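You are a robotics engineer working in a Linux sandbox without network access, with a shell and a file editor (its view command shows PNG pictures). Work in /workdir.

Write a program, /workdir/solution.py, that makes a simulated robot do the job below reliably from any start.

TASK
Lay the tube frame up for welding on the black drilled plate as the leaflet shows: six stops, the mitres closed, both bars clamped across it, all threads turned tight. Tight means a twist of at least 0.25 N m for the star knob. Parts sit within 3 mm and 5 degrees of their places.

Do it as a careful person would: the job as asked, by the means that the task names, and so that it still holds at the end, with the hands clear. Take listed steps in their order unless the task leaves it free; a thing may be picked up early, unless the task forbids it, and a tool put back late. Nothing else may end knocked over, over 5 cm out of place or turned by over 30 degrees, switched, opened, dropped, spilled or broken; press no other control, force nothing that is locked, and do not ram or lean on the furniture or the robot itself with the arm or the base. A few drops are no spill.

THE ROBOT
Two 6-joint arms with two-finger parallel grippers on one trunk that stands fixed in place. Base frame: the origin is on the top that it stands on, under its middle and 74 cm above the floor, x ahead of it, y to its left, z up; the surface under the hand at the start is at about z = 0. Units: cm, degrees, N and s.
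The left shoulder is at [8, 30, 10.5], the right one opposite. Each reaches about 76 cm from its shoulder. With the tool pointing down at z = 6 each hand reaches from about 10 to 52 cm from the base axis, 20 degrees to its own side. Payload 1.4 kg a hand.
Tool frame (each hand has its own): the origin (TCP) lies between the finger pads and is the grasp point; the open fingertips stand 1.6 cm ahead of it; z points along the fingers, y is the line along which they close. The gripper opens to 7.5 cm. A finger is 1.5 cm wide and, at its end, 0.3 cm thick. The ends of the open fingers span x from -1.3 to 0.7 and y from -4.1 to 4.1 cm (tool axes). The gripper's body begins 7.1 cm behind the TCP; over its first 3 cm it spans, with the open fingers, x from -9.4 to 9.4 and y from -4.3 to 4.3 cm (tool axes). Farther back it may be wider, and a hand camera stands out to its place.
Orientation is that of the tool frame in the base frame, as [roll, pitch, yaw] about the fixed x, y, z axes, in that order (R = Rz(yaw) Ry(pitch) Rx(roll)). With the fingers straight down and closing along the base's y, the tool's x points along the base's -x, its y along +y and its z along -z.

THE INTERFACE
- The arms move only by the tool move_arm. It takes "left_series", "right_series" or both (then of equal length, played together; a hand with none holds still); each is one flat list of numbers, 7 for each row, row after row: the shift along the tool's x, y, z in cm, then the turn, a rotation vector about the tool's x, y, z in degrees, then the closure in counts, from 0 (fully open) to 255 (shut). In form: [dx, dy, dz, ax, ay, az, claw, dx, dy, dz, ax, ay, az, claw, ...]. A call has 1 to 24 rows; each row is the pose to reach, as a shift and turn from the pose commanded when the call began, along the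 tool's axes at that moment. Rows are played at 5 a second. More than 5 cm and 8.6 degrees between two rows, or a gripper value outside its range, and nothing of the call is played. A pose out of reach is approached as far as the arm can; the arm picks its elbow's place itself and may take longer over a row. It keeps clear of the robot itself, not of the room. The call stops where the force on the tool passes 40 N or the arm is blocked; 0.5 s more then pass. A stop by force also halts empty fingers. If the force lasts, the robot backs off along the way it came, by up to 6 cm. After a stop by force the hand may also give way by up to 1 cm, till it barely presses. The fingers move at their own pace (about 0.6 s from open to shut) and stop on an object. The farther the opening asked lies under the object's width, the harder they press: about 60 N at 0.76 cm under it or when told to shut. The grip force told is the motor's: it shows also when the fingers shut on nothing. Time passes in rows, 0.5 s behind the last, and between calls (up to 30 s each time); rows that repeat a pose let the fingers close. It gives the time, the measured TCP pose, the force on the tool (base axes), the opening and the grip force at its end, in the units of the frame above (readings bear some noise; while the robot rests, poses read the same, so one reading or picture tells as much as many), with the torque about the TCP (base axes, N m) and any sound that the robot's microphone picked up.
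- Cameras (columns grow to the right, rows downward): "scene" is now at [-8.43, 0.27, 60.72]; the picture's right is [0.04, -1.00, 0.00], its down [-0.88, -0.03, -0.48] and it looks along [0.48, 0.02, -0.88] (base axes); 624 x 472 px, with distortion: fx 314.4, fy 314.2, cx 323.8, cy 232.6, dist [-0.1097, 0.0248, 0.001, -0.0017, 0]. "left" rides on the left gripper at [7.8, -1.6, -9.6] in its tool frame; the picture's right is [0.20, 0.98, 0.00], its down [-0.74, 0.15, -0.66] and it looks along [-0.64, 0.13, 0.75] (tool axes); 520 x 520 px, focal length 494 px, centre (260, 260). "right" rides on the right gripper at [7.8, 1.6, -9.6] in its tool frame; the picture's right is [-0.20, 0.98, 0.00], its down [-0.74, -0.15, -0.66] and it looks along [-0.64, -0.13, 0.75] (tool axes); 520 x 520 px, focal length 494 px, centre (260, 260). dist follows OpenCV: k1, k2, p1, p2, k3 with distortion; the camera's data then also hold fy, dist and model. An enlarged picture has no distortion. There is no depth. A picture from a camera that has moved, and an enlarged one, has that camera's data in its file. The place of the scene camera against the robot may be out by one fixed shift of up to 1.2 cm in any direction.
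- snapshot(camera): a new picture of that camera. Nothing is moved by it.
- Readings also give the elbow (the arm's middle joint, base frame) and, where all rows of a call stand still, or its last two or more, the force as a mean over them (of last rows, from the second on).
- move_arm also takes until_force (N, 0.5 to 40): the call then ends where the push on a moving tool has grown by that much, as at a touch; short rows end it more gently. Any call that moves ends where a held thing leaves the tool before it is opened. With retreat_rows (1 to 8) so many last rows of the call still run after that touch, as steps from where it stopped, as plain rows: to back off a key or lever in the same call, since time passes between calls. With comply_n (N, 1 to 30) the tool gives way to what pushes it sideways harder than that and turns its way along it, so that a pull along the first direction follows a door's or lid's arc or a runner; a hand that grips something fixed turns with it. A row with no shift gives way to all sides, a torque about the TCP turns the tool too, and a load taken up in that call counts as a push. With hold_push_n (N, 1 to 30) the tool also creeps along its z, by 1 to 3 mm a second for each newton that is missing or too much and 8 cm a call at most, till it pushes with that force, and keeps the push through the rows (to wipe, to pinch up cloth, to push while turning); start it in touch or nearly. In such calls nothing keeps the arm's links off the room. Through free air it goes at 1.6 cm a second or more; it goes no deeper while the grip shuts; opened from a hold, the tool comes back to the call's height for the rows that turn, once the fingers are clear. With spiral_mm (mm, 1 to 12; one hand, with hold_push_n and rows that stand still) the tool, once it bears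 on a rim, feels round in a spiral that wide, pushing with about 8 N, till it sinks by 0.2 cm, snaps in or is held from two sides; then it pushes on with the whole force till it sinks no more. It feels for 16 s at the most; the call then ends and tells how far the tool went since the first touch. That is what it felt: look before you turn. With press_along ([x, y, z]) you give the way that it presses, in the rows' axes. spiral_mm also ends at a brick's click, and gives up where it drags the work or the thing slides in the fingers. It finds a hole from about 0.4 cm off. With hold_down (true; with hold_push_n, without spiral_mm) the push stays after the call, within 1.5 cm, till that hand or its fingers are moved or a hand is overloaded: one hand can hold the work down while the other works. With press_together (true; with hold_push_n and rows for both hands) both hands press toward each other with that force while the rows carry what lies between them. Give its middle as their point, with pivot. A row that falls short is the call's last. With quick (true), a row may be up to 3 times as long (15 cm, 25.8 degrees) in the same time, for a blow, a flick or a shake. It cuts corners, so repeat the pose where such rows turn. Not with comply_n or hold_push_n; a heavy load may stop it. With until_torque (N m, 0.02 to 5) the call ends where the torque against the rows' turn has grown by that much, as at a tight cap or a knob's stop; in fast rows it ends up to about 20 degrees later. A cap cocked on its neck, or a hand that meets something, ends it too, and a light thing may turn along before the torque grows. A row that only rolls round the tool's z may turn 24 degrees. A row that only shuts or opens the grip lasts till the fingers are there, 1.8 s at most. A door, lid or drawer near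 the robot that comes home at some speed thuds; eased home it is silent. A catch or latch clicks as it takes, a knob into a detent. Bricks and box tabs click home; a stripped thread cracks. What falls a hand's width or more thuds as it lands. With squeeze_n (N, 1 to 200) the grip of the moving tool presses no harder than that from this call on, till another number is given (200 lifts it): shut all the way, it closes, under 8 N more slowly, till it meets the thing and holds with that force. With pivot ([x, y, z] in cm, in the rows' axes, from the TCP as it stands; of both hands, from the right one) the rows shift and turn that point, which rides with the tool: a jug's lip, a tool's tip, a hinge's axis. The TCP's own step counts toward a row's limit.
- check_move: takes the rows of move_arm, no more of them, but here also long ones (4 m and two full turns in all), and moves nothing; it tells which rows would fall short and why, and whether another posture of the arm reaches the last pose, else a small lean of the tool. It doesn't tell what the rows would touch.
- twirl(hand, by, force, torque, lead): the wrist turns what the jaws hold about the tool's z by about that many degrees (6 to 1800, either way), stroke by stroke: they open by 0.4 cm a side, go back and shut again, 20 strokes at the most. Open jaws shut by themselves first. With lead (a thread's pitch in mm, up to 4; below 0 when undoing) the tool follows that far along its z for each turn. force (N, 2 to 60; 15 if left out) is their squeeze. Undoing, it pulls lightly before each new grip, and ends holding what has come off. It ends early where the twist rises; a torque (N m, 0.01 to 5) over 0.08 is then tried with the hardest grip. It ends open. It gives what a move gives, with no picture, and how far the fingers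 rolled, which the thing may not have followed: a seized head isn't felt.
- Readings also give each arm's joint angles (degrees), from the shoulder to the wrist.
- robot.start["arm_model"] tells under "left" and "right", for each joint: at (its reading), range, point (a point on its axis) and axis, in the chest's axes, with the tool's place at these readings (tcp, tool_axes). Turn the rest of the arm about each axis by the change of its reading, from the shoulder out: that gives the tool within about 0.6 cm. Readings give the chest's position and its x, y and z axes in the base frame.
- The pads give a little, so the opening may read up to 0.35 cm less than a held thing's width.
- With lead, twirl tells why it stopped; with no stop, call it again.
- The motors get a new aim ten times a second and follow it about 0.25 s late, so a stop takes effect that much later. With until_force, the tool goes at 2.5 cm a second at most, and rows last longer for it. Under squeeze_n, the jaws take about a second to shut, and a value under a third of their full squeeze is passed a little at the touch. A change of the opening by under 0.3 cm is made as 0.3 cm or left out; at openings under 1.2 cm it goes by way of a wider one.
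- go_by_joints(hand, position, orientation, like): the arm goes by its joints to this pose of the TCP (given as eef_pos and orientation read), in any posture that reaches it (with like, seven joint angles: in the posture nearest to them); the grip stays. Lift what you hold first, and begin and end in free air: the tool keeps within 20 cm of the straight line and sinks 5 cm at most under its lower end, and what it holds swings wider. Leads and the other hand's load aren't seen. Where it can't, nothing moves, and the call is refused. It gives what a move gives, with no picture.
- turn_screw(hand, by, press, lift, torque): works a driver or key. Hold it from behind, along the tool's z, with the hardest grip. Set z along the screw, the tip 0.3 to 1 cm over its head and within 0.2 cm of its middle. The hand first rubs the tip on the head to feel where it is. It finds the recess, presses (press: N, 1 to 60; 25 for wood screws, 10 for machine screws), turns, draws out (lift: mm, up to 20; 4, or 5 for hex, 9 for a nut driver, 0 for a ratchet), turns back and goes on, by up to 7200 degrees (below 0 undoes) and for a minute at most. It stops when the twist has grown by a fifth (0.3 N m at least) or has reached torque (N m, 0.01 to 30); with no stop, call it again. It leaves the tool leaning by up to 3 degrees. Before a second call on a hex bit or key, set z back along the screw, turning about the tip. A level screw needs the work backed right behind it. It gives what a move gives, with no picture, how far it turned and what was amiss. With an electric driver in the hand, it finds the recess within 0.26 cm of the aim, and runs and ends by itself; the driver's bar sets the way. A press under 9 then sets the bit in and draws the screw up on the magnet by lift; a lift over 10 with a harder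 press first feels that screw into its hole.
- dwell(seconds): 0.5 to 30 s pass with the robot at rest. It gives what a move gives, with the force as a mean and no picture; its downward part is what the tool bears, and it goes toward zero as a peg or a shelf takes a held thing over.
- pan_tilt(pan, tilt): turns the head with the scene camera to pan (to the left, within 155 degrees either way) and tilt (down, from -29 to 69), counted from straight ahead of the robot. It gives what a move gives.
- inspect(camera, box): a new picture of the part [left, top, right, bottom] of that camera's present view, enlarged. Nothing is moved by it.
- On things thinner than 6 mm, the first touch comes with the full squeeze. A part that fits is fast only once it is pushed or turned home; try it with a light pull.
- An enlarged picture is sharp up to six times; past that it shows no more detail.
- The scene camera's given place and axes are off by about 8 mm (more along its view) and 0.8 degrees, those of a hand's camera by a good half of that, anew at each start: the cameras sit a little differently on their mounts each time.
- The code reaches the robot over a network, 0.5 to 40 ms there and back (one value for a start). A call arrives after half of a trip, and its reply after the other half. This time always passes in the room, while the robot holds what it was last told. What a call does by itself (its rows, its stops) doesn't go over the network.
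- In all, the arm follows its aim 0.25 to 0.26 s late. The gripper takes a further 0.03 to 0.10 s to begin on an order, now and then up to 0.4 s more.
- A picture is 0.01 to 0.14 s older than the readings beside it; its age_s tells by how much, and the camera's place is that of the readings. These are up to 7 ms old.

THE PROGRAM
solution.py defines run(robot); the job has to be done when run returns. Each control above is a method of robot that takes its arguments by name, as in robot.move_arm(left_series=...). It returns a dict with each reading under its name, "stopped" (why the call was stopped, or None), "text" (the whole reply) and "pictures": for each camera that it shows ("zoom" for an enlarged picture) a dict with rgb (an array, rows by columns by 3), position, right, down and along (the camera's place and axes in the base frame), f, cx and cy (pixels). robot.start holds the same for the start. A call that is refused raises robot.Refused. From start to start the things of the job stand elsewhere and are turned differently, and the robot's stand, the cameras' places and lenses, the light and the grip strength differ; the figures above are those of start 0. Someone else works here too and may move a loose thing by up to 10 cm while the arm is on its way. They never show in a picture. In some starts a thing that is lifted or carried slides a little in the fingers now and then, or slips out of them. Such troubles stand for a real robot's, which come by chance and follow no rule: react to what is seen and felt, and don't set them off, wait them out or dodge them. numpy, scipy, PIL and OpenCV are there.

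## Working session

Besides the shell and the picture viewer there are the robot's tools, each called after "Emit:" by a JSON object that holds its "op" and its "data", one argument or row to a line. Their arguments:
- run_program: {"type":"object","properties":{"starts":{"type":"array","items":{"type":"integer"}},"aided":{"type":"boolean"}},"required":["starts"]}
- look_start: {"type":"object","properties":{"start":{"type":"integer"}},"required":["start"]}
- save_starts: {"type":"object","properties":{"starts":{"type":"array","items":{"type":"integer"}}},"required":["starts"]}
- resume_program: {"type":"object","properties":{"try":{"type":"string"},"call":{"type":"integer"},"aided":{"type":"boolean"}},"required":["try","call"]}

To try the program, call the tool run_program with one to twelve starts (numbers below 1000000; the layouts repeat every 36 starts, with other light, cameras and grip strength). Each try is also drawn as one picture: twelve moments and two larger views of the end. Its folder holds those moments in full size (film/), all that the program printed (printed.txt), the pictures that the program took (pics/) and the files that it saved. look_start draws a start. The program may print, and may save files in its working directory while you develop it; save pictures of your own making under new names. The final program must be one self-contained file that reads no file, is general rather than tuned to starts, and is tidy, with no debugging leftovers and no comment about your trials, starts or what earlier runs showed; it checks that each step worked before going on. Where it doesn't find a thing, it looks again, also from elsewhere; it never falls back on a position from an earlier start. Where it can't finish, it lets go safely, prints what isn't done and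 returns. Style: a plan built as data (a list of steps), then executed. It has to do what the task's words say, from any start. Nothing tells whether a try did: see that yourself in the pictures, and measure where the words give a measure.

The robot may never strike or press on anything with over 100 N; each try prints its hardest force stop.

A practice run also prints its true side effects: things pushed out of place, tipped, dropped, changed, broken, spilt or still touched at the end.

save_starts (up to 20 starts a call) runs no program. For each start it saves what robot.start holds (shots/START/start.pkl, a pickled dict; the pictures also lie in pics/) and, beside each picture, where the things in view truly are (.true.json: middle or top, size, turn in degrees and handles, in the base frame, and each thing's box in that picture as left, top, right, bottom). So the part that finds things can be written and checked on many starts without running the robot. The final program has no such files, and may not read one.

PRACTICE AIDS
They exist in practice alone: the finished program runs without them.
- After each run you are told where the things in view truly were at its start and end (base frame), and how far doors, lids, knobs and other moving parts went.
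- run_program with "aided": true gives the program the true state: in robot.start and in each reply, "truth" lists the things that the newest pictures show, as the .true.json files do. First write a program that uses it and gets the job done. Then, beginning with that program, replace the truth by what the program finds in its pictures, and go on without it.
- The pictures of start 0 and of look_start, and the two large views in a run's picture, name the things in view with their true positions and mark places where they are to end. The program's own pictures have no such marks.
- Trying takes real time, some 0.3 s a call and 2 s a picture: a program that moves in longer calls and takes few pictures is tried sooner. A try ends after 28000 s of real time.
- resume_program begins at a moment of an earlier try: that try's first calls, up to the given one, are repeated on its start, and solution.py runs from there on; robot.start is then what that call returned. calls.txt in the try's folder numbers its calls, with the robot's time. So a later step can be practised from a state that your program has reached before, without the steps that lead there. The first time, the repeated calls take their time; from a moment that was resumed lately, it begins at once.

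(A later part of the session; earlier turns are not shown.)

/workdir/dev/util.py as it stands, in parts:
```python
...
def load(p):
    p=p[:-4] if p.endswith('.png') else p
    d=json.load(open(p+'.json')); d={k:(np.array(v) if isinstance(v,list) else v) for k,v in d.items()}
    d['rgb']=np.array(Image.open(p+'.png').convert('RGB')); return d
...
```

```bash
cd /workdir/dev; cat parts/h_grips.py parts/i_skills.py
```

```text
# ---------------------------------------------------------------- choosing grips

HOVER = 4.8
PICK_GAPS = (1.0, 0.6, 0.35)
RELEASE_GAP = 0.4
RELAY_COST = 30.0
TUBE_TOP = PLATE_TOP + 2.5
BAR_TOP = TUBE_TOP + 1.4
SLOTS = {
    PIN: [flat_pose(x, y, PLATE_TOP - PIN_SHANK, 0) for x, y in ((-10, -10), (-10, 10), (10, -10), (10, 10), (0, -15), (0, 15))],
    LONG_TUBE: [flat_pose(7.45 * sign, 0, PLATE_TOP, 90 * sign) for sign in (-1, 1)],
    SHORT_TUBE: [flat_pose(0, 12.45 * sign, PLATE_TOP, 90 + 90 * sign) for sign in (-1, 1)],
    BAR: [flat_pose(*stud, TUBE_TOP, 0) for stud in STUDS],
    KNOB: [flat_pose(*stud, BAR_TOP, 0) for stud in STUDS],
}


class Handling:
    """The ways to hold a kind of part: tool poses in its frame with their costs, and the turns that leave it the same."""

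    def __init__(self, width, spins, styles):
        self.width = width
        self.spins = hinge(2, np.arange(spins) * 360 / spins)
        self.grips = np.array([tool_pose(place, yaw, lean) for place, yaw, lean, _ in styles])
        self.costs = np.array([cost for *_, cost in styles])


def tip_drop(lean):
    """How far the lowest corner of a leaning finger lies under the TCP."""
    lean = math.radians(lean)
    return FINGER_TIP * math.cos(lean) + max(0.7 * math.sin(lean), -0.5 * math.sin(lean))


def beam_styles(kind, offsets, yaws):
    leans = (-25, -12, 0, 10, 20, 30, 40)
    return [((offset, 0, clear + tip_drop(lean)), yaw, lean, (lean / 25) ** 2 + (offset / 3) ** 2 + 2 * clear)
            for offset in offsets for yaw in yaws for lean in leans for clear in (0.3, 0.4 * kind.size[2])]


HANDLING = {
    PIN: Handling(2.4, 24, [((0, 0, low + tip_drop(lean)), 0, lean, (lean / 28) ** 2 + 2 * (low - 2.6))
                            for lean in (-70, -60, -50, -40, -25, -12, 0, 12, 25, 40, 50, 60, 70) for low in (2.6, 3.4)]),
    LONG_TUBE: Handling(2.5, 1, beam_styles(LONG_TUBE, (-9, -6, -4, -2, 0, 2, 4, 6, 9), (0, 180))),
    SHORT_TUBE: Handling(2.5, 1, beam_styles(SHORT_TUBE, (-5, -3.6, -3, -2.4, 0, 2.4, 3, 3.6, 5), (0, 180))),
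    BAR: Handling(2.6, 2, beam_styles(BAR, (-6.5, -4, -2, 0, 2, 4, 6.5), (0,))),
    KNOB: Handling(3.9, 24, [((0, 0, low + tip_drop(lean)), 0, lean, (lean / 20) ** 2 + low)
                             for lean in (-25, -12, 0, 12, 25, 40) for low in (1.1, 1.8)]),
}


@dataclass
class Reach:
    """For each style of grip, how an arm best holds a part in one place: the cost, the tool pose and the opening."""
    cost: np.ndarray
    tool: np.ndarray
    opening: np.ndarray


@dataclass
class Carry:
    cost: float
    arm: Arm
    part: Part
    grasp: np.ndarray
    opening: float
    slot: np.ndarray
    release: np.ndarray
    number: int = None


def way_out(tools):
    """The direction nearest to straight up in which the open fingers slide off a part."""
    across = tools[..., :3, 1]
    return unit(Z - across * across[..., 2:])


def strain(arm, tools):
    """Cost of the postures for these poses and for hovering over them; endless where they are out of reach."""
    above = tools.copy()
    above[..., :3, 3] += HOVER * way_out(tools)
    room = np.minimum(joint_room(arm.joints_at(tools)) - 2, joint_room(arm.joints_at(above)) - 1)
    return np.where(room > 0, 8 / (np.abs(room) + 3), np.inf)


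def reach_for(bench, arm, kind, frame, gaps, without=(), styles=True):
    """How the arm can hold a part that lies in this frame, with one of these gaps beside each finger."""
    handling = HANDLING[kind]
    tools = frame @ handling.spins @ handling.grips[:, None]
    cost = np.where(np.reshape(styles, (-1, 1)), strain(arm, tools), np.inf) + 10 * tools[..., 2, 1] ** 2
    opening, able = np.zeros(cost.shape), np.isfinite(cost)
    if able.any():
        tall = bench.fixtures[-3:] + bench.arm_solids(arm)
        near = [planes for planes in bench.solids(without) if distance_to([planes], apply(frame, kind.skin)).min() < 15]
        costs = []
        for space in gaps:
            skin = hand_skin(handling.width + 2 * space, 0.45)
            points = carried(tools[able], skin)
            extra = 0.5 * (skin[:, 2] < -4)
            room = np.minimum((distance_to(near, points) - extra).min(1), (points[..., 2] - extra).min(1) * 2) - 0.15
            costs.append(np.where(room > 0, 0.5 / (np.abs(room) + 0.05) + 1.5 / space, np.inf))
        far = arm.clearances(arm.joints_at(tools[able]), tall).min(1) > 1.0
        cost[able] += np.where(far, np.min(costs, 0), np.inf)
        opening[able] = handling.width + 2 * np.array(gaps)[np.argmin(costs, 0)]
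    if on_plate(frame[:3, 3]):
        holes = carried(inverse(tools @ camera_seat(arm.side)), bench.empty_holes())
        slopes = holes[..., :2] / np.abs(holes[..., 2:])
        cost += 6 / (1 + ((np.abs(slopes[..., 0]) < 0.45) & (np.abs(slopes[..., 1] - 0.13) < 0.33)).sum(-1))
    for failed in bench.failures:
        apart = step_of(inverse(failed) @ tools) / np.repeat([1.5, 15], 3)
        cost += 6 * np.exp(-(apart ** 2).sum(-1) / 2)
    best = np.arange(len(cost)), cost.argmin(1)
    return Reach(cost[best], tools[best], opening[best])


def pick_reach(bench, arm, part):
    return reach_for(bench, arm, part.kind, part.frame, PICK_GAPS, [part])


def place_reach(bench, arm, kind, slot, parts, styles=True):
    """Parts that lie in the slot already are no obstacles."""
    gone = [part for part in parts if overlap(part, Part(kind, slot))]
    return reach_for(bench, arm, kind, slot, (RELEASE_GAP,), gone, styles)


def carry_of(arm, part, pick, place):
    cost = pick.cost + place.cost + HANDLING[part.kind].costs
    style = cost.argmin()
    grasp, release = pick.tool[style], place.tool[style]
    return Carry(cost[style], arm, part, grasp, pick.opening[style], release @ inverse(grasp) @ part.frame, release)


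def spots_for(bench, part):
    """Frames in which a part may be put by for a new grip: on the free table, and for a pin in a spare hole."""
    kind = part.kind
    yaws = np.arange(0, 180 if kind is BAR else 1 if kind is KNOB else 360, 20.0)
    rest = hinge(1, 90, (-2.7, 0, 1.2)) if kind is PIN else np.eye(4)
    places = apply(bench.base, level_grid((6, -56), (56, 57), 0, 1 / 3).reshape(-1, 3))
    solids = bench.solids([part]) + bench.arm_solids()
    places = places[(distance_to(solids, places) > 4) & (np.abs(places[:, 1]) < 48)]
    frames = np.array([pose(place) for place in places])[:, None] @ hinge(2, yaws) @ rest
    frames = frames.reshape(-1, 4, 4)
    spine = np.outer(np.linspace(-0.5, 0.5, 9), kind.size * (X if kind.oblong else Z)) + kind.middle
    room = distance_to(solids, carried(frames, spine)).min(1) - kind.size[1] / 2
    frames, costs = frames[room > 1.5], 6 / room[room > 1.5] + 6 * (kind is PIN)
    if kind is PIN:
        spare = [pose(hole - PIN_SHANK * Z) for hole in bench.empty_holes()
                 if all(norm((hole - slot[:3, 3])[:2]) > 1 for slot in SLOTS[PIN])]
        frames, costs = np.concatenate([frames, spare]), np.append(costs, np.zeros(len(spare)))
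    return frames, costs


def rough_costs(arm, kind, frames, style_costs):
    """What it costs at best to reach each of the frames with one of the cheapest styles, things around aside."""
    handling = HANDLING[kind]
    styles = np.argsort(style_costs)[:8 if kind.oblong else 3]
    styles = styles[np.isfinite(style_costs[styles])]
    spins = handling.spins[::max(1, len(handling.spins) // 8)]
    costs = np.full(len(frames), np.inf)
    for style in styles:
        tools = frames[:, None] @ spins @ handling.grips[style]
        upright = (np.abs(tools[..., 2, 1]) < 0.1) & (tools[..., 2, 0] > -0.77) & (tools[..., 2, 0] < 0.5) & (tools[..., 2, 2] < 0)
        cost = np.full(upright.shape, np.inf)
        cost[upright] = strain(arm, tools[upright])
        costs = np.minimum(costs, cost.min(1) + style_costs[style])
    return costs


def plan_relay(bench, part, picks, places):
    """A carry to a spot from which the part can go on into a slot, or failing that comes nearer to the plate."""
    kind, own = part.kind, HANDLING[part.kind].costs
    frames, costs = spots_for(bench, part)
    there = np.min([rough_costs(arm, kind, frames, pick.cost + own) for arm, pick in picks.items()], 0)
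    onward = np.min([rough_costs(arm, kind, frames, place.cost + own) for (arm, _), place in places.items()], 0)
    nearer = 60 + np.linalg.norm(frames[:, :2, 3] - (-20, 0), axis=1) / 2
    rough = costs + there + np.minimum(onward, nearer)
    options = []
    for spot in np.argsort(rough)[:30]:
        if np.isinf(rough[spot]) or sum(carry.cost < 60 for carry in options) >= 3:
            break
        carry = min((carry_of(arm, part, pick, place_reach(bench, arm, kind, frames[spot], [part], np.isfinite(pick.cost)))
                     for arm, pick in picks.items()), key=lambda carry: carry.cost)
        if np.isfinite(carry.cost):
            again = {arm: reach_for(bench, arm, kind, frames[spot], PICK_GAPS, [part]) for arm in picks}
            rest = min((again[arm].cost + place.cost + own).min() for (arm, _), place in places.items())
            carry.cost += costs[spot] + min(rest, nearer[spot])
            options.append(carry)
    return min(options, key=lambda carry: carry.cost, default=None)


def plan_carry(bench, kind):
    """The next carry of a part of this kind: into an open slot where one grip does it, else to a spot between."""
    parts = [part for part in bench.loose if part.kind is kind]
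    numbers = [number for number in range(KIT[kind]) if (kind, number) not in bench.placed]
    arms = list(bench.arms.values())
    picks = {part: {arm: pick_reach(bench, arm, part) for arm in arms} for part in parts}
    places = {(arm, number): place_reach(bench, arm, kind, SLOTS[kind][number], parts) for arm in arms for number in numbers}
    direct = [[min((carry_of(arm, part, picks[part][arm], places[arm, number]) for arm in arms), key=lambda carry: carry.cost)
               for number in numbers] for part in parts]
    for carry in (carry for row in direct for carry in row):
        if any(overlap(other, Part(kind, carry.slot)) for other in parts if other is not carry.part):
            carry.cost = np.inf
    costs = np.array([[min(carry.cost, RELAY_COST) for carry in row] for row in direct]).reshape(len(parts), len(numbers))
    pairs = sorted(zip(*linear_sum_assignment(costs)), key=lambda pair: costs[pair])
    for row, column in pairs:
        carry = direct[row][column]
        carry.number = numbers[column]
        relay = plan_relay(bench, parts[row], picks[parts[row]], places) if carry.cost >= RELAY_COST else None
        if relay and relay.cost < carry.cost + 10:
            return relay
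        if np.isfinite(carry.cost):
            return carry
    raise Setback(f"no {kind.name} is found that can be gripped")


# ---------------------------------------------------------------- picking up


def motion(kind, old, new):
    """The least motion that takes a part from one frame to another; a round part keeps its spin."""
    if kind.oblong:
        return new @ inverse(old)
    return pose(new[:3, 3], turn_onto(old[:3, 2], new[:3, 2])) @ pose(-old[:3, 3])


def hover(bench, arm, tool, heights, back=0.0):
    """Travels to the first of these heights over a pose that the arm reaches; back draws the hand away from it too."""
    away = way_out(tool) - back * tool[:3, 2] * (1, 1, 0) * (tool[2, 0] < 0)
    postures = arm.joints_at(np.array([shifted(tool, height * away) for height in heights]))
    able = joint_room(postures) > 0
    if not able.any():
        raise Setback(f"the {arm.side} hand cannot get over its aim")
    bench.travel(arm, postures[able.argmax()])


def rise(arm, height, stride=1.0):
    """Lifts the hand straight off, as far toward that height as the arm reaches."""
    tool = arm.tool
    goals = np.array([shifted(tool, way_out(tool) * height * share) for share in np.linspace(1, 0.1, 10)])
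    arm.slide(goals[(joint_room(arm.joints_at(goals)) > 0).argmax()], stride)


def refit(part, views, window=0.0):
    """A resting part fitted anew from near where it is believed to be."""
    trial = slide_part(part, views[0], window) if window else part
    tip = 0.2 if part.tilt < 3 else 4.0
    spin = 0.1 if part.kind is PIN and part.tilt < 60 else 10 if part.kind is KNOB else 3
    return fit_part(trial, views, (0.4, 0.4, 0.08, tip, tip, spin), pose(trial.middle))


def refind(bench, arm, part, window):
    """Looks at a loose part from the hand and gives the motion by which its place has been put right."""
    view = arm.look(bench.solids([part]))
    found = max((refit(part, [view], size) for size in {0.0, window}), key=lambda trial: trial.merit)
    trace("refind", found, view, found.frame[:3, 3] - part.frame[:3, 3])
    if found.seen < 0.15:
        return np.eye(4)
    if found.merit < 0.35 or norm(found.middle - part.middle) > 1.5:
        raise Setback(f"a {part.kind.name} is not where it was")
    change, part.frame = motion(part.kind, part.frame, found.frame), found.frame
    return change


def centred(part, tool):
    """The part in the tool's frame, once the shut pads have squared it."""
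    frame = inverse(tool) @ part.frame
    axis = frame[:3, 1] * np.sign(frame[1, 1]) if part.kind.oblong else unit(Y - frame[:3, 2] * frame[1, 2])
    frame = pose(rotation=turn_onto(axis, Y)) @ frame
    return Part(part.kind, shifted(frame, -Y * frame[1, 3]))


def check_grip(arm, kind):
    if not -0.6 < arm.opening - HANDLING[kind].width < 0.35:
        raise Setback(f"the {arm.side} hand does not hold the {kind.name}")


def pick(bench, carry):
    arm, part, grasp = carry.arm, carry.part, carry.grasp
    bench.use(arm)
    arm.set_fingers(carry.opening)
    bench.failures.append(grasp)
    hover(bench, arm, grasp, (7, 6, HOVER), back=1.0)
    grasp = refind(bench, arm, part, 1.5) @ grasp
    hover(bench, arm, grasp, (HOVER, HOVER - 0.7))
    up = way_out(grasp)
    top = apply(part.frame, part.kind.skin)
    top = top[np.linalg.norm((top - grasp[:3, 3])[:, :2], axis=1) < 4]
    entry = min(((top - grasp[:3, 3]) @ up).max() + FINGER_TIP + 0.3, HOVER - RUN_UP)
    for _ in range(3):
        arm.stroke(shifted(grasp, entry * up), up, entry)
        grasp = refind(bench, arm, part, 0.0) @ grasp
        miss = step_of(inverse(arm.tool) @ grasp)
        trace("miss", miss)
        if (np.abs(miss[:3]) < (0.25, 0.25, 0.3)).all():
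            break
        rise(arm, entry)
    else:
        raise Setback(f"the fingers do not get round the {part.kind.name}")
    held = centred(part, arm.tool)
    arm.set_fingers(0.0, 5)
    trace("grip", arm.opening, arm.reply[arm.side + "_grasp_force"])
    check_grip(arm, part.kind)
    arm.held = held
    bench.loose.remove(part)
    bench.failures.pop()
    rise(arm, 6.0)


def inspect_load(bench, arm, views):
    """Finds anew how the part sits in the fingers."""
    check_grip(arm, arm.held.kind)
    tool = views[0].frame @ inverse(arm.camera) @ arm.tool
    part = Part(arm.held.kind, tool @ arm.held.frame)
    if part.kind is KNOB:
        trials = [Part(KNOB, part.frame @ hinge(2, spin)) for spin in (0, 17, 34)]
    else:
        trials = [part, slide_part(part, views[0], 1.0, tool[:3, 0])]
    spread = (0.25, 0.06, 0.25, 0.6, 4, 8 if part.kind is KNOB else 0.6)
    found = max((fit_part(trial, views, spread, tool) for trial in trials), key=lambda trial: trial.support)
    trace("load", found, views[0], step_of(inverse(tool) @ found.frame @ inverse(arm.held.frame)))
    if found.support > 0.45:
        arm.held = Part(part.kind, inverse(tool) @ found.frame)
    return tool @ arm.held.frame


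def end_views(bench, part):
    """Enlarged scene pictures of both ends of a tube or a bar."""
    views = [bench.head.zoom(apply(part.frame, part.kind.middle + sign * (part.kind.size[0] / 2 - 3) * X), 7) for sign in (-1, 1)]
    for view in views:
        view.screens = bench.solids([part]) + bench.arm_solids()
    return views


# ---------------------------------------------------------------- putting down


def aim_at(bench, arm, slot):
    """Looks at the plate and the held part, and gives the tool pose that has the part in the slot."""
    views = [bench.sight_plate(arm)]
    trace("holes", views[0].holes, step_of(inverse(arm.camera) @ views[0].frame))
    if arm.held.kind in (LONG_TUBE, SHORT_TUBE) and on_plate(slot[:3, 3]):
        views += end_views(bench, Part(arm.held.kind, arm.tool @ arm.held.frame))
    return motion(arm.held.kind, inspect_load(bench, arm, views), slot) @ arm.tool


def height_over(arm, goal):
    return arm.tool[2, 3] - goal[2, 3]


def feel_in(arm, goal, entry, width):
    """Circles on the rim with a light push till the part sinks in."""
    for radius in (0.6 * width, width):
        arm.follow(arm.joints_at(np.array([shifted(goal, step) for step in ring(radius, entry - 0.9, 14)])))
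        trace("feel", (arm.tool - goal)[:3, 3], arm.reply[arm.side + "_force"])
        if height_over(arm, goal) < entry - 0.45:
            return


def lower_in(bench, arm, slot, entry, slant=(0, 0, 0), width=0.3):
    """Brings the held part down into a slot, which it enters at that height; slant is its offset there."""
    up = Z + np.array(slant) / entry
    goal = aim_at(bench, arm, slot)
    for attempt in range(4):
        arm.stroke(shifted(goal, (entry + 0.4) * up), up)
        goal = aim_at(bench, arm, slot)
        trace("aim", (arm.tool - shifted(goal, (entry + 0.4) * up))[:3, 3], arm.behind)
        arm.stroke(shifted(goal, (entry + 0.4) * up), up, min(1.7, entry + 0.6))
        trace("enter", (arm.tool - goal)[:3, 3], arm.reply[arm.side + "_force"])
        if height_over(arm, goal) > entry - 0.75:
            feel_in(arm, goal, entry, width * (1 + attempt / 3))
        if height_over(arm, goal) < entry - 0.45:
            arm.slide(shifted(goal, -0.3 * up), 0.4)
            trace("down", (arm.tool - goal)[:3, 3], arm.reply[arm.side + "_force"])
            if height_over(arm, goal) > 0.3:
                feel_in(arm, goal, 0.2, 0.2)
            if height_over(arm, goal) < 0.4:
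                return goal
        arm.slide(shifted(goal, (entry + 1) * up))
    raise Setback(f"the {arm.held.kind.name} does not go into its place")


def let_go(bench, arm):
    """Opens the fingers and draws them off; gives the part as it is believed to lie."""
    part = Part(arm.held.kind, arm.tool @ arm.held.frame)
    arm.held = None
    arm.play([arm.q] * 2)
    arm.set_fingers(HANDLING[part.kind].width + 2 * RELEASE_GAP)
    bench.loose.append(part)
    rise(arm, 6.0, 0.7)
    return part


def measure(bench, arm, part):
    """Fits a part that lies on the plate, from the hand that hovers over it and from the head."""
    views = [bench.sight_plate(arm, without=[part])] + (end_views(bench, part) if part.kind.oblong else [])
    spread = (0.3, 0.3, 0.2, 0.5, 0.5, 2 if part.kind.oblong else 10 if part.kind is KNOB else 0.1)
    found = fit_part(part, views, spread)
    trace("measure", found, *views, found.frame[:3, 3], heading(found.frame[:3, 0]), found.tilt)
    if found.support < 0.4:
        raise Setback(f"the {part.kind.name} is not where it was put")
    part.frame = found.frame


def is_in(part, slot, within=0.28):
    step = step_of(inverse(slot) @ motion(part.kind, slot, part.frame) @ slot)
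    return norm(step[:3]) < within and norm(wrap(step[3:], 180 if part.kind is BAR else 360)) < 3.5


def put_by(bench, carry):
    """Sets a part down on the table."""
    arm = carry.arm
    goal = aim_at(bench, arm, carry.slot)
    arm.stroke(shifted(goal, 2.5 * Z), Z, 2.8)
    if height_over(arm, goal) > 0.5:
        rise(arm, 4.0)
        raise Setback(f"something is in the way of the {arm.held.kind.name}")


def seat_stop(bench, carry):
    lower_in(bench, carry.arm, carry.slot, PIN_SHANK)


def lay_long_tube(bench, carry):
    """Down inside the stops and out against them."""
    inward = carry.slot[:3, 1]
    lower_in(bench, carry.arm, shifted(carry.slot, -0.12 * inward), 3.2, 0.4 * inward)


def lay_short_tube(bench, carry):
    """Down close along its stop, and then in against the long tubes' mitres."""
    arm, inward = carry.arm, carry.slot[:3, 1]
    goal = lower_in(bench, arm, shifted(carry.slot, -0.04 * inward), 2.5)
    arm.slide(shifted(goal, 0.14 * inward - 0.1 * Z), 0.1)


def lay_bar(bench, carry):
    lower_in(bench, carry.arm, carry.slot, STUD_TOP - TUBE_TOP)


SETTERS = {PIN: seat_stop, LONG_TUBE: lay_long_tube, SHORT_TUBE: lay_short_tube, BAR: lay_bar}


def lay(bench, kind):
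    """Brings one more part of this kind into its place, by way of a spot between where one grip cannot do it."""
    for _ in range(4):
        carry = plan_carry(bench, kind)
        arm = carry.arm
        trace("carry", kind.name, arm.side, carry.number, carry.cost, carry.part.frame[:3, 3], carry.slot[:3, 3],
              arm.joints_at(carry.grasp).round(), arm.joints_at(carry.release).round(), carry.opening)
        pick(bench, carry)
        bench.failures.append(carry.release)
        hover(bench, arm, carry.release, (6, HOVER))
        on_table = not on_plate(carry.slot[:3, 3])
        (put_by if on_table else SETTERS[kind])(bench, carry)
        bench.failures.pop()
        part = let_go(bench, arm)
        if on_table:
            part.frame = carry.slot
            continue
        measure(bench, arm, part)
        if carry.number is not None and is_in(part, SLOTS[kind][carry.number]):
            bench.loose.remove(part)
            bench.placed[kind, carry.number] = part
            return
    raise Setback(f"a {kind.name} has not come to lie in its place")
```

```bash
cd /workdir/dev; cat harness.py exp9.py exp10.py exp8.py util.py tr.py mock.py plantest.py plan2.py survlib.py; ls /workdir/runs /workdir/shots /workdir/shots/0 /workdir/shots/0/pics
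```

```text
import pickle,time,os,io,sys
np.set_printoptions(precision=2,suppress=True,linewidth=170)
T0=time.time(); TIMES={}; LAGS=[]
class Proxy:
    def __init__(s,robot,n=0): s.robot=robot; s.n=n; s.start=robot.start; s.Refused=robot.Refused; s.truth=None
    def __getattr__(s,name):
        f=getattr(s.robot,name)
        def call(**kw):
            t=time.time(); r=f(**kw); s.n+=1; e=TIMES.setdefault(name,[0,0.,0]); e[0]+=1; e[1]+=time.time()-t; e[2]+=len(kw.get('left_series') or kw.get('right_series') or [])//7
            if name not in ('snapshot','inspect'):
                odd=[l for l in r.get('text','').split('\n') if not l.startswith(('t:','left_','right_','chest','head','left joints','right joints','truth'))]
                if odd: trace('TEXT',name,str(odd)[:400])
            if r.get('truth'): s.truth=r['truth']
            return r
        return call
def _objs(robot):
    d={k:v for k,v in globals().items() if isinstance(v,(Kind,type)) and getattr(v,'__module__',None) in (Kind.__module__,)}; d['robot']=robot; return d
def checkpoint(b,name=''):
    objs={id(v):k for k,v in _objs(b.robot).items()}
    class P(pickle.Pickler):
        def persistent_id(s,o): return objs.get(id(o))
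    P(open(f'ck_{b.robot.n}.pkl','wb')).dump(b)
    with open('cks.txt','a') as f: f.write(f'{b.robot.n} {name} {time.time()-T0:.0f}s cpu {time.process_time():.0f} {[(k[:4],v[0],round(v[1]),v[2]) for k,v in TIMES.items()]}\n')
    pickle.dump(LAGS,open('lags.pkl','wb'))
def restore(robot,path):
    robot=Proxy(robot,int(path.split('_')[-1][:-4])); objs=_objs(robot)
    class U(pickle.Unpickler):
        def persistent_load(s,k): return objs[k]
    return U(open(path,'rb')).load()
def _overlay(part,v,size=300):
    s=v.scale_at(part.middle); h=min(max(part.kind.size)*0.62+0.8,v.width/2/s); z=size/(2*h*s); c=v.project(part.middle)
    if 2*h*s>=v.width-1: c=np.array([v.width,v.height])/2
    M=np.array([[z,0,size/2-z*c[0]],[0,z,size/2-z*c[1]]]); im=cv2.warpAffine(v.rgb,M,(size,size),flags=cv2.INTER_CUBIC); im=(255*(im/255)**0.8).astype(np.uint8)
    for p in visible_edges(part,v)[1]*z+M[:,2]: cv2.circle(im,(int(p[0]*16),int(p[1]*16)),10,(0,255,0),-1,cv2.LINE_AA,4)
    return im
_N=[0]
def trace(tag,*a):
    out=[];part=None
    for x in a:
        if isinstance(x,Part): part=x; out.append(f'{x.kind.name[:6]} m{x.merit:.2f} s{x.support:.2f} c{x.colour:.2f} v{x.seen:.2f}')
        elif isinstance(x,View):
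            _N[0]+=1; os.makedirs('tr',exist_ok=True); im=_overlay(part,x); cv2.putText(im,f'{_N[0]} {tag}',(3,14),0,0.5,(255,255,0),1); cv2.imwrite(f'tr/{_N[0]:03d}.jpg',im[...,::-1]); out.append(f'#{_N[0]}')
        elif isinstance(x,(float,np.floating)): out.append(f'{x:.2f}')
        else: out.append(str(x))
    with open('trace.txt','a') as f: f.write(' '.join([tag]+out)+'\n')

_play=Arm.play
def _logged(s,orders):
    q0=s.q; _play(s,orders); LAGS.append(dict(side=s.side,orders=np.array(orders),q0=q0,q=s.q,way=s.way.copy(),payload=s.payload,by=[sys._getframe(k).f_code.co_name for k in (2,3)]))
Arm.play=_logged

def guarded(f,*a):
    try: return f(*a)
    finally: pickle.dump(LAGS,open('lags.pkl','wb')); print(f'{time.time()-T0:.0f}s cpu {time.process_time():.0f}',[(k[:4],v[0],round(v[1]),v[2]) for k,v in TIMES.items()])
def run(robot):
    b=restore(robot,'/workdir/runs/016_start0/ck_208.pkl')
    for kind in [LONG_TUBE]*2+[SHORT_TUBE]*2+[BAR]:
        lay(b,kind); checkpoint(b,kind.name)
def main(robot):
    b=restore(robot,'/workdir/runs/016_start0/ck_208.pkl')
    c=plan_carry(b,LONG_TUBE); a=c.arm; g=np.random.default_rng(0)
    b.use(a)
    poses=[shifted(c.release,7*Z),tool_pose((6,3,13),-60,15),tool_pose((-10,-8,13),-60,10),tool_pose((-14,12,13),-30,0)]
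    for loaded in (0,1):
        if loaded: pick(b,c)
        a.slack=np.array([-FRICTION,FRICTION])
        for T in poses:
            hover(b,a,T,(2,1.3))
            for k in range(4):
                keep=a.slack.copy(); a.stroke(shifted(T,g.uniform(-.3,.3,3))); a.slack=keep; q=a.q
                if k==3: a.play([LAGS[-1]['orders'][-1]]*5); print(loaded,a.behind,a.way,a.q-q)
                else: print(loaded,a.behind)
def run(robot): guarded(main,robot)
def run(robot):
    robot=Proxy(robot)
    b=Bench(robot)
    for a in b.arms.values(): b.park(a)
    b.take_stock(b.head.panorama()); checkpoint(b,'survey')
    for s in ('left','right'):
        a=b.arms[s]; b.calibrate(a); trace('cal',a.errors,a.misfits); checkpoint(b,'cal')
    slot=flat_pose(-10,-10,2.2,0)
    c=min((carry_of(a,p,pick_reach(b,a,p),place_reach(b,a,p,slot)) for p in b.loose if p.kind is PIN),key=lambda c:c.cost)
    pick(b,c); checkpoint(b,'picked')
    hover(b,a,c.release,(6,HOVER))
    goal=aim_at(b,a,c.slot)
    for k in range(2):
        a.stroke(shifted(goal,2.7*Z)); g2=aim_at(b,a,c.slot); trace('off',(g2-a.tool)[:3,3],(g2-goal)[:3,3],a.behind); goal=g2
    checkpoint(b,'aimed')
    a.stroke(shifted(goal,2.7*Z),Z,2.7); trace('in',(a.tool-goal)[:3,3],a.reply['right_force'])
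    g2=aim_at(b,a,c.slot); trace('off',(g2-a.tool)[:3,3])
    a.slide(shifted(goal,-0.6*Z),0.3); trace('in',(a.tool-goal)[:3,3],a.reply['right_force'],a.reply['text'])
    g2=aim_at(b,a,c.slot); trace('off',(g2-a.tool)[:3,3])
    a.set_fingers(3.2); a.held=None; rise(a,6)
    v=b.sight_plate(a); p=fit_part(Part(PIN,c.slot),[v],(0.05,0.05,0.5,1,1,0.1)); trace('end',p,v,p.frame[:3,3])
import numpy as np, json, cv2, pickle, glob
from PIL import Image
np.set_printoptions(precision=3,suppress=True,linewidth=170)
def load(p):
    p=p[:-4] if p.endswith('.png') else p
    d=json.load(open(p+'.json')); d={k:(np.array(v) if isinstance(v,list) else v) for k,v in d.items()}
    d['rgb']=np.array(Image.open(p+'.png').convert('RGB')); return d
def save(a,p='/tmp/m.png',s=1):
    im=Image.fromarray(np.clip(a,0,255).astype(np.uint8))
    if s!=1: im=im.resize((int(im.width*s),int(im.height*s)),Image.BICUBIC)
    im.save(p)
def tile(ims,cols):
    h=max(i.shape[0] for i in ims);w=max(i.shape[1] for i in ims)
    M=np.zeros((h*((len(ims)+cols-1)//cols),w*cols,3),np.uint8)
    for k,i in enumerate(ims):
        if i.ndim==2:i=np.dstack([i]*3)
        M[h*(k//cols):h*(k//cols)+i.shape[0],w*(k%cols):w*(k%cols)+i.shape[1]]=np.clip(i,0,255)
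    return M
def gridview(v,frame,half,z,den=60,gamma=0.7):
    import lib
    g=lib.level_grid((-half[0],-half[1]),half,z,den); im=lib.sample(v.rgb.astype(np.float32),v.project(lib.apply(frame,g)))
    im=(255*(im/255)**gamma).astype(np.uint8).copy()
    for x in np.arange(-int(half[0]),half[0],0.5):
        for y in np.arange(-int(half[1]),half[1],0.5):
            cv2.circle(im,(int((y+half[1])*den),int((x+half[0])*den)),2 if (x%1==0 and y%1==0) else 1,(0,255,0) if x==0 or y==0 else (0,0,255),-1)
    return im
def overlay(part,v,size=260,half=None,draw=True,g=0.8):
    import lib
    s=v.scale_at(part.middle); h=half or max(part.kind.size)*0.62+0.3; z=size/(2*h*s); c=v.project(part.middle)
    M=np.array([[z,0,size/2-z*c[0]],[0,z,size/2-z*c[1]]]); im=cv2.warpAffine(v.rgb,M,(size,size),flags=cv2.INTER_CUBIC); im=(255*(im/255)**g).astype(np.uint8)
    if draw:
        _,px,n,_=lib.visible_edges(part,v)
        for p in px*z+M[:,2]: cv2.circle(im,(int(p[0]*16),int(p[1]*16)),10,(0,255,0),-1,cv2.LINE_AA,4)
        cv2.putText(im,f'{part.support:.2f} {part.colour:.2f} {part.seen:.2f}',(3,14),0,0.45,(255,255,0),1)
    return im
def plot(series,w=520,h=260,title='',lines=True):
    im=np.full((h,w,3),255,np.uint8); xs=np.concatenate([np.asarray(s[0],float) for s in series]); ys=np.concatenate([np.asarray(s[1],float) for s in series])
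    x0,x1,y0,y1=xs.min(),xs.max()+1e-9,ys.min(),ys.max()+1e-9
    f=lambda x,y:(int(10+(x-x0)/(x1-x0)*(w-20)),int(h-10-(y-y0)/(y1-y0)*(h-30)))
    cv2.line(im,f(x0,0),f(x1,0),(200,200,200)); cv2.line(im,f(0,y0),f(0,y1),(200,200,200))
    for (x,y),c in zip(series,[(200,0,0),(0,0,220),(0,150,0),(0,0,0)]):
        P=[f(a,b) for a,b in zip(x,y)]
        for p in P: cv2.circle(im,p,2,c,-1)
        if lines:
            for p,q in zip(P,P[1:]): cv2.line(im,p,q,c,1,cv2.LINE_AA)
    cv2.putText(im,f'{title} x {x0:.2f}..{x1:.2f} y {y0:.2f}..{y1:.2f}',(5,14),0,0.45,(0,0,0),1); return im
import sys,glob; from util import *
d=sorted(glob.glob(f'/workdir/runs/{sys.argv[1]}*'))[-1]; fs=sorted(glob.glob(d+'/tr/*.jpg'))
if len(sys.argv)>2:
    ids=[]
    for a in sys.argv[2:]:
        a=a.split('-'); ids+=range(int(a[0]),int(a[-1])+1)
    fs=[f for f in fs if int(f[-7:-4]) in ids]
save(tile([np.array(Image.open(f)) for f in fs[:24]],min(len(fs),4 if len(fs)<=8 else 6)))
from lib import *
import lib
class Fake:
    """kinematic stand-in without pictures"""
    class Refused(Exception): pass
    def __init__(s,start):
        s.start=start; s.r={k:v for k,v in start.items()}; s.T={side:pose(start[side+'_eef_pos'],Rotation.from_euler('xyz',start[side+'_orientation'],degrees=True).as_matrix()) for side in SIDES}; s.rows=0
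    def out(s,side):
        s.r=dict(s.r); s.r[side+'_eef_pos']=s.T[side][:3,3].tolist(); s.r[side+'_orientation']=Rotation.from_matrix(s.T[side][:3,:3]).as_euler('xyz',degrees=True).tolist(); q=joints_for(side,s.T[side]); g=SIDES[side]; s.r[side+'_joint angles']=[-g*q[0],q[1],0,q[2],q[3],90+g*q[4],g*q[5]]; s.r['stopped']=None; return s.r
    def go_by_joints(s,hand,position,orientation): return s.out(hand)
    def move_arm(s,left_series=None,right_series=None,**kw):
        side='left' if left_series else 'right'; rows=np.reshape(left_series or right_series,(-1,7)); assert len(rows)<=24; s.rows+=len(rows)
        P=[np.eye(4)]+[nudge(r) for r in rows]
        for a,b in zip(P,P[1:]):
            d,an=gap(a,b); assert d<5 and an<8.6,(d,an)
        s.T[side]=s.T[side]@P[-1]; s.r[side+'_opening']=7.5*(1-rows[-1,6]/255); return s.out(side)
import sys,time; sys.path.insert(0,'/workdir/dev')
from lib import *
from mock import Fake
K={'stop pin':PIN,'star knob':KNOB,'long mitred tube':LONG_TUBE,'short mitred tube':SHORT_TUBE,'orange clamp bar':BAR}
SL={PIN:[flat_pose(x,y,2.2,0) for x,y in ((-10,-10),(-10,10),(10,-10),(10,10),(0,-15),(0,15))],LONG_TUBE:[flat_pose(7.45*s,0,4.4,90*s) for s in (-1,1)],SHORT_TUBE:[flat_pose(0,12.45*s,4.4,90+90*s) for s in (-1,1)],BAR:[flat_pose(0,5*s,6.9,0) for s in (-1,1)],KNOB:[flat_pose(0,5*s,8.3,0) for s in (-1,1)]}
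def bench_for(s):
    st=pickle.load(open(f'/workdir/shots/{s}/start.pkl','rb')); rb=Fake(st); v=View(st['pictures']['scene']); P,_=rough_plate(v); v.frame=inverse(P)@v.told; fit_holes(v,4.4*Z,WIDE_DOUBT)
    b=Bench.__new__(Bench); b.robot=rb; b.base=base_from(v); b.placed={}; b.arms={side:Arm(rb,side,b.base) for side in SIDES}
    b.fixtures=plate_solids()+stand_solids(b.base)+[find_leaflet(v)]; b.loose=[Part(BLOCK,flat_pose(-4.5,-26.4,0,0))]; seen=[]
    for cam in ('scene','left','right'):
        for t in json.load(open(f'/workdir/shots/{s}/pics/000_{cam}.true.json'))['things']:
            if t['name'] in K and t['centre'] not in seen:
                seen.append(t['centre']); k=K[t['name']]; F=flat_pose(*t['centre'][:2],0,t['yaw']+90*(k is BAR))
                if k is PIN and t['tilt']>60: F=flat_pose(*t['centre'][:2],1.2,t['yaw'])@hinge(1,90)@pose((0,0,-2.7))
                b.loose.append(Part(k,b.base@F))
    for a in b.arms.values(): a.q=PARKED*(SIDES[a.side],1,1,1,1,1)
    return b
if __name__=='__main__':
  for s in map(int,sys.argv[1:]):
    b=bench_for(s); t0=time.time(); print('start',s,'plate',inverse(b.base)[:2,3].round(0))
    for k,slots in SL.items():
        parts=[p for p in b.loose if p.kind is k]; line=f' {k.name[:6]}'
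        pl={side:[place_reach(b,a,Part(k,S),S) for S in slots] for side,a in b.arms.items()}
        line+=' slots '+' '.join('/'.join(f"{min(99,(pl[side][i].cost+HANDLING[k].costs).min()):.0f}".replace('99','-') for side in SIDES) for i in range(len(slots)))+' parts '
        for p in parts:
            pk={side:pick_reach(b,a,p) for side,a in b.arms.items()}
            line+='/'.join(f"{min(99,(pk[side].cost+HANDLING[k].costs).min()):.0f}".replace('99','-') for side in SIDES)+':'+''.join('y' if min(carry_of(b.arms[side],p,pk[side],pl[side][i]).cost for side in SIDES)<99 else '.' for i,S in enumerate(slots))+' '
        print(line)
        b.loose=[p for p in b.loose if p.kind is not k]
        for i,S in enumerate(slots): b.placed[k.name,i]=Part(k,S)
    print(round(time.time()-t0))
from plantest import *
import lib
for s in map(int,sys.argv[1:]):
    b=bench_for(s); b.failures=[]; print('start',s)
    for k in SLOTS:
        line=''; t0=time.time()
        for n in range(12):
            if not any(p.kind is k for p in b.loose): break
            try: c=plan_carry(b,k)
            except Setback as e: line+=' FAIL'; break
            line+=f" {c.arm.side[0]}{c.cost:.0f}"+('' if c.number is not None else f"@{c.slot[:3,3].round()}")
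            c.part.frame=c.slot
            if c.number is not None: b.loose.remove(c.part); b.placed[k,c.number]=c.part
        print(' ',k.name,line,round(time.time()-t0))
from lib import *
def surveys():
    out={}
    for s,(b,f,vs,t,n) in pickle.load(open('/tmp/surv.pkl','rb')).items():
        views=[]
        for d in vs:
            r,dn,a,p=d['told'][:3].T
            v=View(dict(rgb=d['rgb'],f=d['focal'][0],cx=d['centre'][0]+.5,cy=d['centre'][1]+.5,right=r,down=dn,along=a,position=p)); v.frame=d['frame']; v.q=d['q']; views.append(v)
        yield s,b,f,views,t
/workdir/runs:
001_start0
003_start0
004_start2
004_start8
005_start10
005_start15
005_start3
006_start2
007_start2
010_start13
011_start0
011_start14
011_start15
011_start17
011_start9
012_start0
013_start0
014_start0
015_start0
016_start0
017_start0
018_start0
019_start0

/workdir/shots:
0
1
10
11
12
13
14
15
16
17
2
3
4
5
6
7
8
9

/workdir/shots/0:
pics
start.pkl

/workdir/shots/0/pics:
000_left.json
000_left.png
000_left.true.json
000_right.json
000_right.png
000_right.true.json
000_scene.json
000_scene.png
000_scene.true.json
```

View /workdir/start0/pics/000_scene.png

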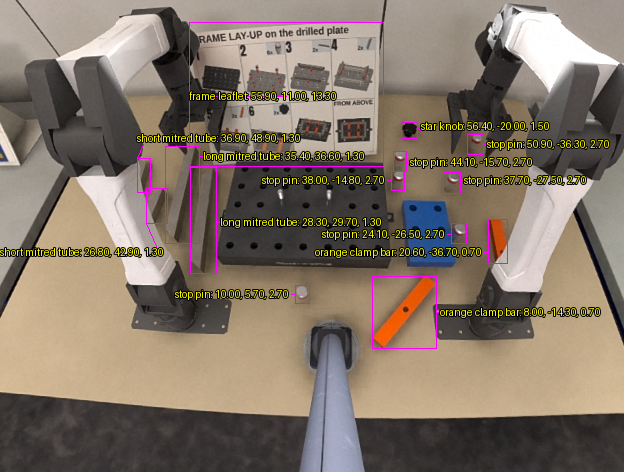

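```bash
cd /workdir/runs; for d in 011_* 005_*; do echo $d; ls -l --time-style=full-iso $d $d/pics | awk '{print $7,$9}' | sort | sed -n '4p;$p'; tail -1 $d/calls.txt | cut -c1-100; done; cat 016_start0/cks.txt; cat 018_start0/trace.txt 017_start0/trace.txt | cut -c1-200 | head -60; cat /workdir/shots/0/pics/000_scene.true.json | python3 -c "
import json,sys; d=json.load(sys.stdin); print({k:(v if k!='things' else len(v)) for k,v in d.items()}); print(d['things'][:3])"
```

```text
011_start0
 
11:28:40.329597854 film
32 18.8 s inspect
011_start14
 
11:28:40.365597856 film
32 20.0 s inspect
011_start15
 
11:28:41.521597904 film
32 19.1 s inspect
011_start17
 
11:28:59.965598682 film
32 19.6 s inspect
011_start9
 
11:28:44.009598009 film
32 19.1 s inspect
005_start10
 
10:57:32.885519088 film
255 234.6 s go_by_joints
005_start15
 
10:57:42.389519489 film
254 237.7 s go_by_joints
005_start3
 
10:57:35.821519212 film
255 234.4 s go_by_joints
100 stop pin 249s
119 stop pin 318s
143 stop pin 413s
167 stop pin 502s
188 stop pin 570s
208 stop pin 626s
carry long tube left 0 10.01 [ 5.89 30.59 -0.03] [-7.45  0.    4.4 ] [ 12.   3. 124.  35.  -1.  -7.] [-55.  -2. 117.  49. -10. -33.] 4.50
refind long t m0.71 s0.89 c0.89 v0.64 #1 [ 0.16  0.08 -0.14]
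refind long t m0.64 s0.96 c1.00 v0.54 #2 [0.09 0.01 0.05]
miss [-0.16 -0.04 -0.04  0.25 -0.14  0.1 ]
grip 2.47 60.00
holes 7 [-0.01 -0.   -0.01  0.02  0.01  0.11]
load long t m0.53 s0.85 c0.97 v0.39 #3 [ 0.14 -0.06 -0.17 -1.07 -0.04  0.53]
holes 6 [ 0.    0.03 -0.03 -0.02  0.17  0.13]
load long t m0.78 s0.93 c0.95 v0.40 #4 [ 0.12  0.   -0.01  0.11 -0.89  0.55]
aim [-0.02  0.38 -0.17] [ 0.08 -0.42  0.13 -0.66 -0.53 -0.39]
enter [0.18 0.07 1.87] [-0.2, 0.3, -2.8]
down [ 0.2  -0.21  0.03] [0.9, 1.1, 1.3]
measure long t m0.75 s0.92 c0.94 v0.35 #5 #6 #7 [-7.27 -0.27  4.34] -89.89 0.47
carry long tube left 0 9.85 [-1.22 23.69 -0.04] [-7.45  0.    4.4 ] [ -1.  -5. 131.  46.   3.   8.] [-58.   5. 109.  57.  -4. -31.] 4.50
refind long t m0.70 s0.87 c0.90 v0.66 #8 [ 0.2   0.02 -0.15]
refind long t m0.62 s1.00 c1.00 v0.40 #9 [-0.01  0.04 -0.03]
miss [ 0.21  0.2   0.1  -0.02  0.48 -0.  ]
grip 2.47 59.80
holes 8 [ 0.03 -0.04 -0.01 -0.01  0.02 -0.01]
load long t m0.52 s0.82 c0.94 v0.43 #10 [ 0.06 -0.09 -0.26 -0.93  0.13  0.28]
holes 7 [ 0.   -0.03 -0.02 -0.04  0.08 -0.01]
load long t m0.82 s0.96 c0.93 v0.44 #11 [ 0.2   0.04  0.04  0.02 -1.2   0.68]
aim [ 0.13  0.02 -0.  ] [-0.27 -0.09  0.25  0.16  0.61  0.35]
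enter [ 0.45 -0.33  2.48] [1.3, -0.5, 4.9]
feel [ 0.22 -0.39  2.48] [-2.0, 1.1, -2.2]
down [ 0.22 -0.32  2.39] [0.2, -0.6, 16.4]
feel [ 0.11 -0.4   2.32] [-2.5, 2.5, 15.1]
feel [ 0.21 -0.4   2.29] [-2.1, 2.4, 14.1]
holes 6 [-0.01 -0.02  0.    0.04  0.02 -0.05]
load long t m0.81 s0.95 c0.91 v0.44 #12 [-0.04  0.03  0.06  0.06  2.64 -0.32]
aim [ 0.01 -0.12 -0.34] [ 0.07 -0.02 -0.62  0.78 -0.   -0.05]
enter [ 0.36 -0.07  2.42] [0.6, -1.2, 3.1]
down [ 0.22 -0.08  2.3 ] [0.7, 0.2, 14.9]
feel [ 0.16 -0.13  2.25] [-1.7, 3.3, 14.0]
feel [ 0.17 -0.19  2.23] [-2.9, 5.9, 13.0]
holes 7 [ 0.   -0.    0.01 -0.03 -0.09 -0.  ]
load long t m0.74 s0.87 c0.93 v0.43 #13 [ 0.04 -0.04 -0.14  0.04  0.95  0.53]
aim [-0.07  0.07  0.26] [-0.05 -0.02  0.22 -0.31  0.12  0.11]
enter [ 0.62 -0.52  2.56] [1.3, -1.3, 2.8]
feel [ 0.37 -0.53  2.58] [-0.4, 0.6, -3.6]
down [ 0.34 -0.47  2.42] [1.2, 0.8, 16.2]
feel [ 0.25 -0.55  2.36] [-1.4, 3.6, 14.0]
feel [ 0.33 -0.56  2.36] [-3.2, 3.0, 13.7]
holes 7 [-0.    0.03 -0.01 -0.03  0.01  0.01]
load long t m0.83 s0.98 c0.93 v0.43 #14 [-0.07  0.08  0.23 -0.07  3.22 -0.99]
aim [ 0.01 -0.07 -0.2 ] [ 0.23  0.11 -0.21  0.01 -0.33 -0.26]
enter [0.31 0.06 2.38] [1.7, -1.3, 3.6]
down [0.24 0.05 2.26] [0.6, 0.2, 15.8]
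feel [0.17 0.04 2.2 ] [-1.5, 2.8, 14.4]
feel [ 0.25 -0.14  2.17] [-4.0, 4.5, 15.8]
{'time_s': 0.0, 'things': 14}
[{'name': 'stop pin', 'centre': [38.0, -14.8, 2.7], 'size': [2.4, 2.4, 5.4], 'yaw': -18.0, 'tilt': 0, 'foot_top_z': [0.0, 5.4], 'box': [391, 171, 404, 190]}, {'name': 'stop pin', 'centre': [37.7, -27.5, 2.7], 'size': [2.4, 2.4, 5.4], 'yaw': 29.0, 'tilt': 0, 'foot_top_z': [0.0, 5.4], 'box': [443, 172, 460, 193]}, {'name': 'stop pin', 'centre': [10.0, 5.7, 2.7], 'size': [2.4, 2.4, 5.4], 'yaw': 88.0, 'tilt': 0, 'foot_top_z': [0.0, 5.4], 'box': [295, 285, 309, 303]}]cat: 018_start0/trace.txt: No such file or directory
```

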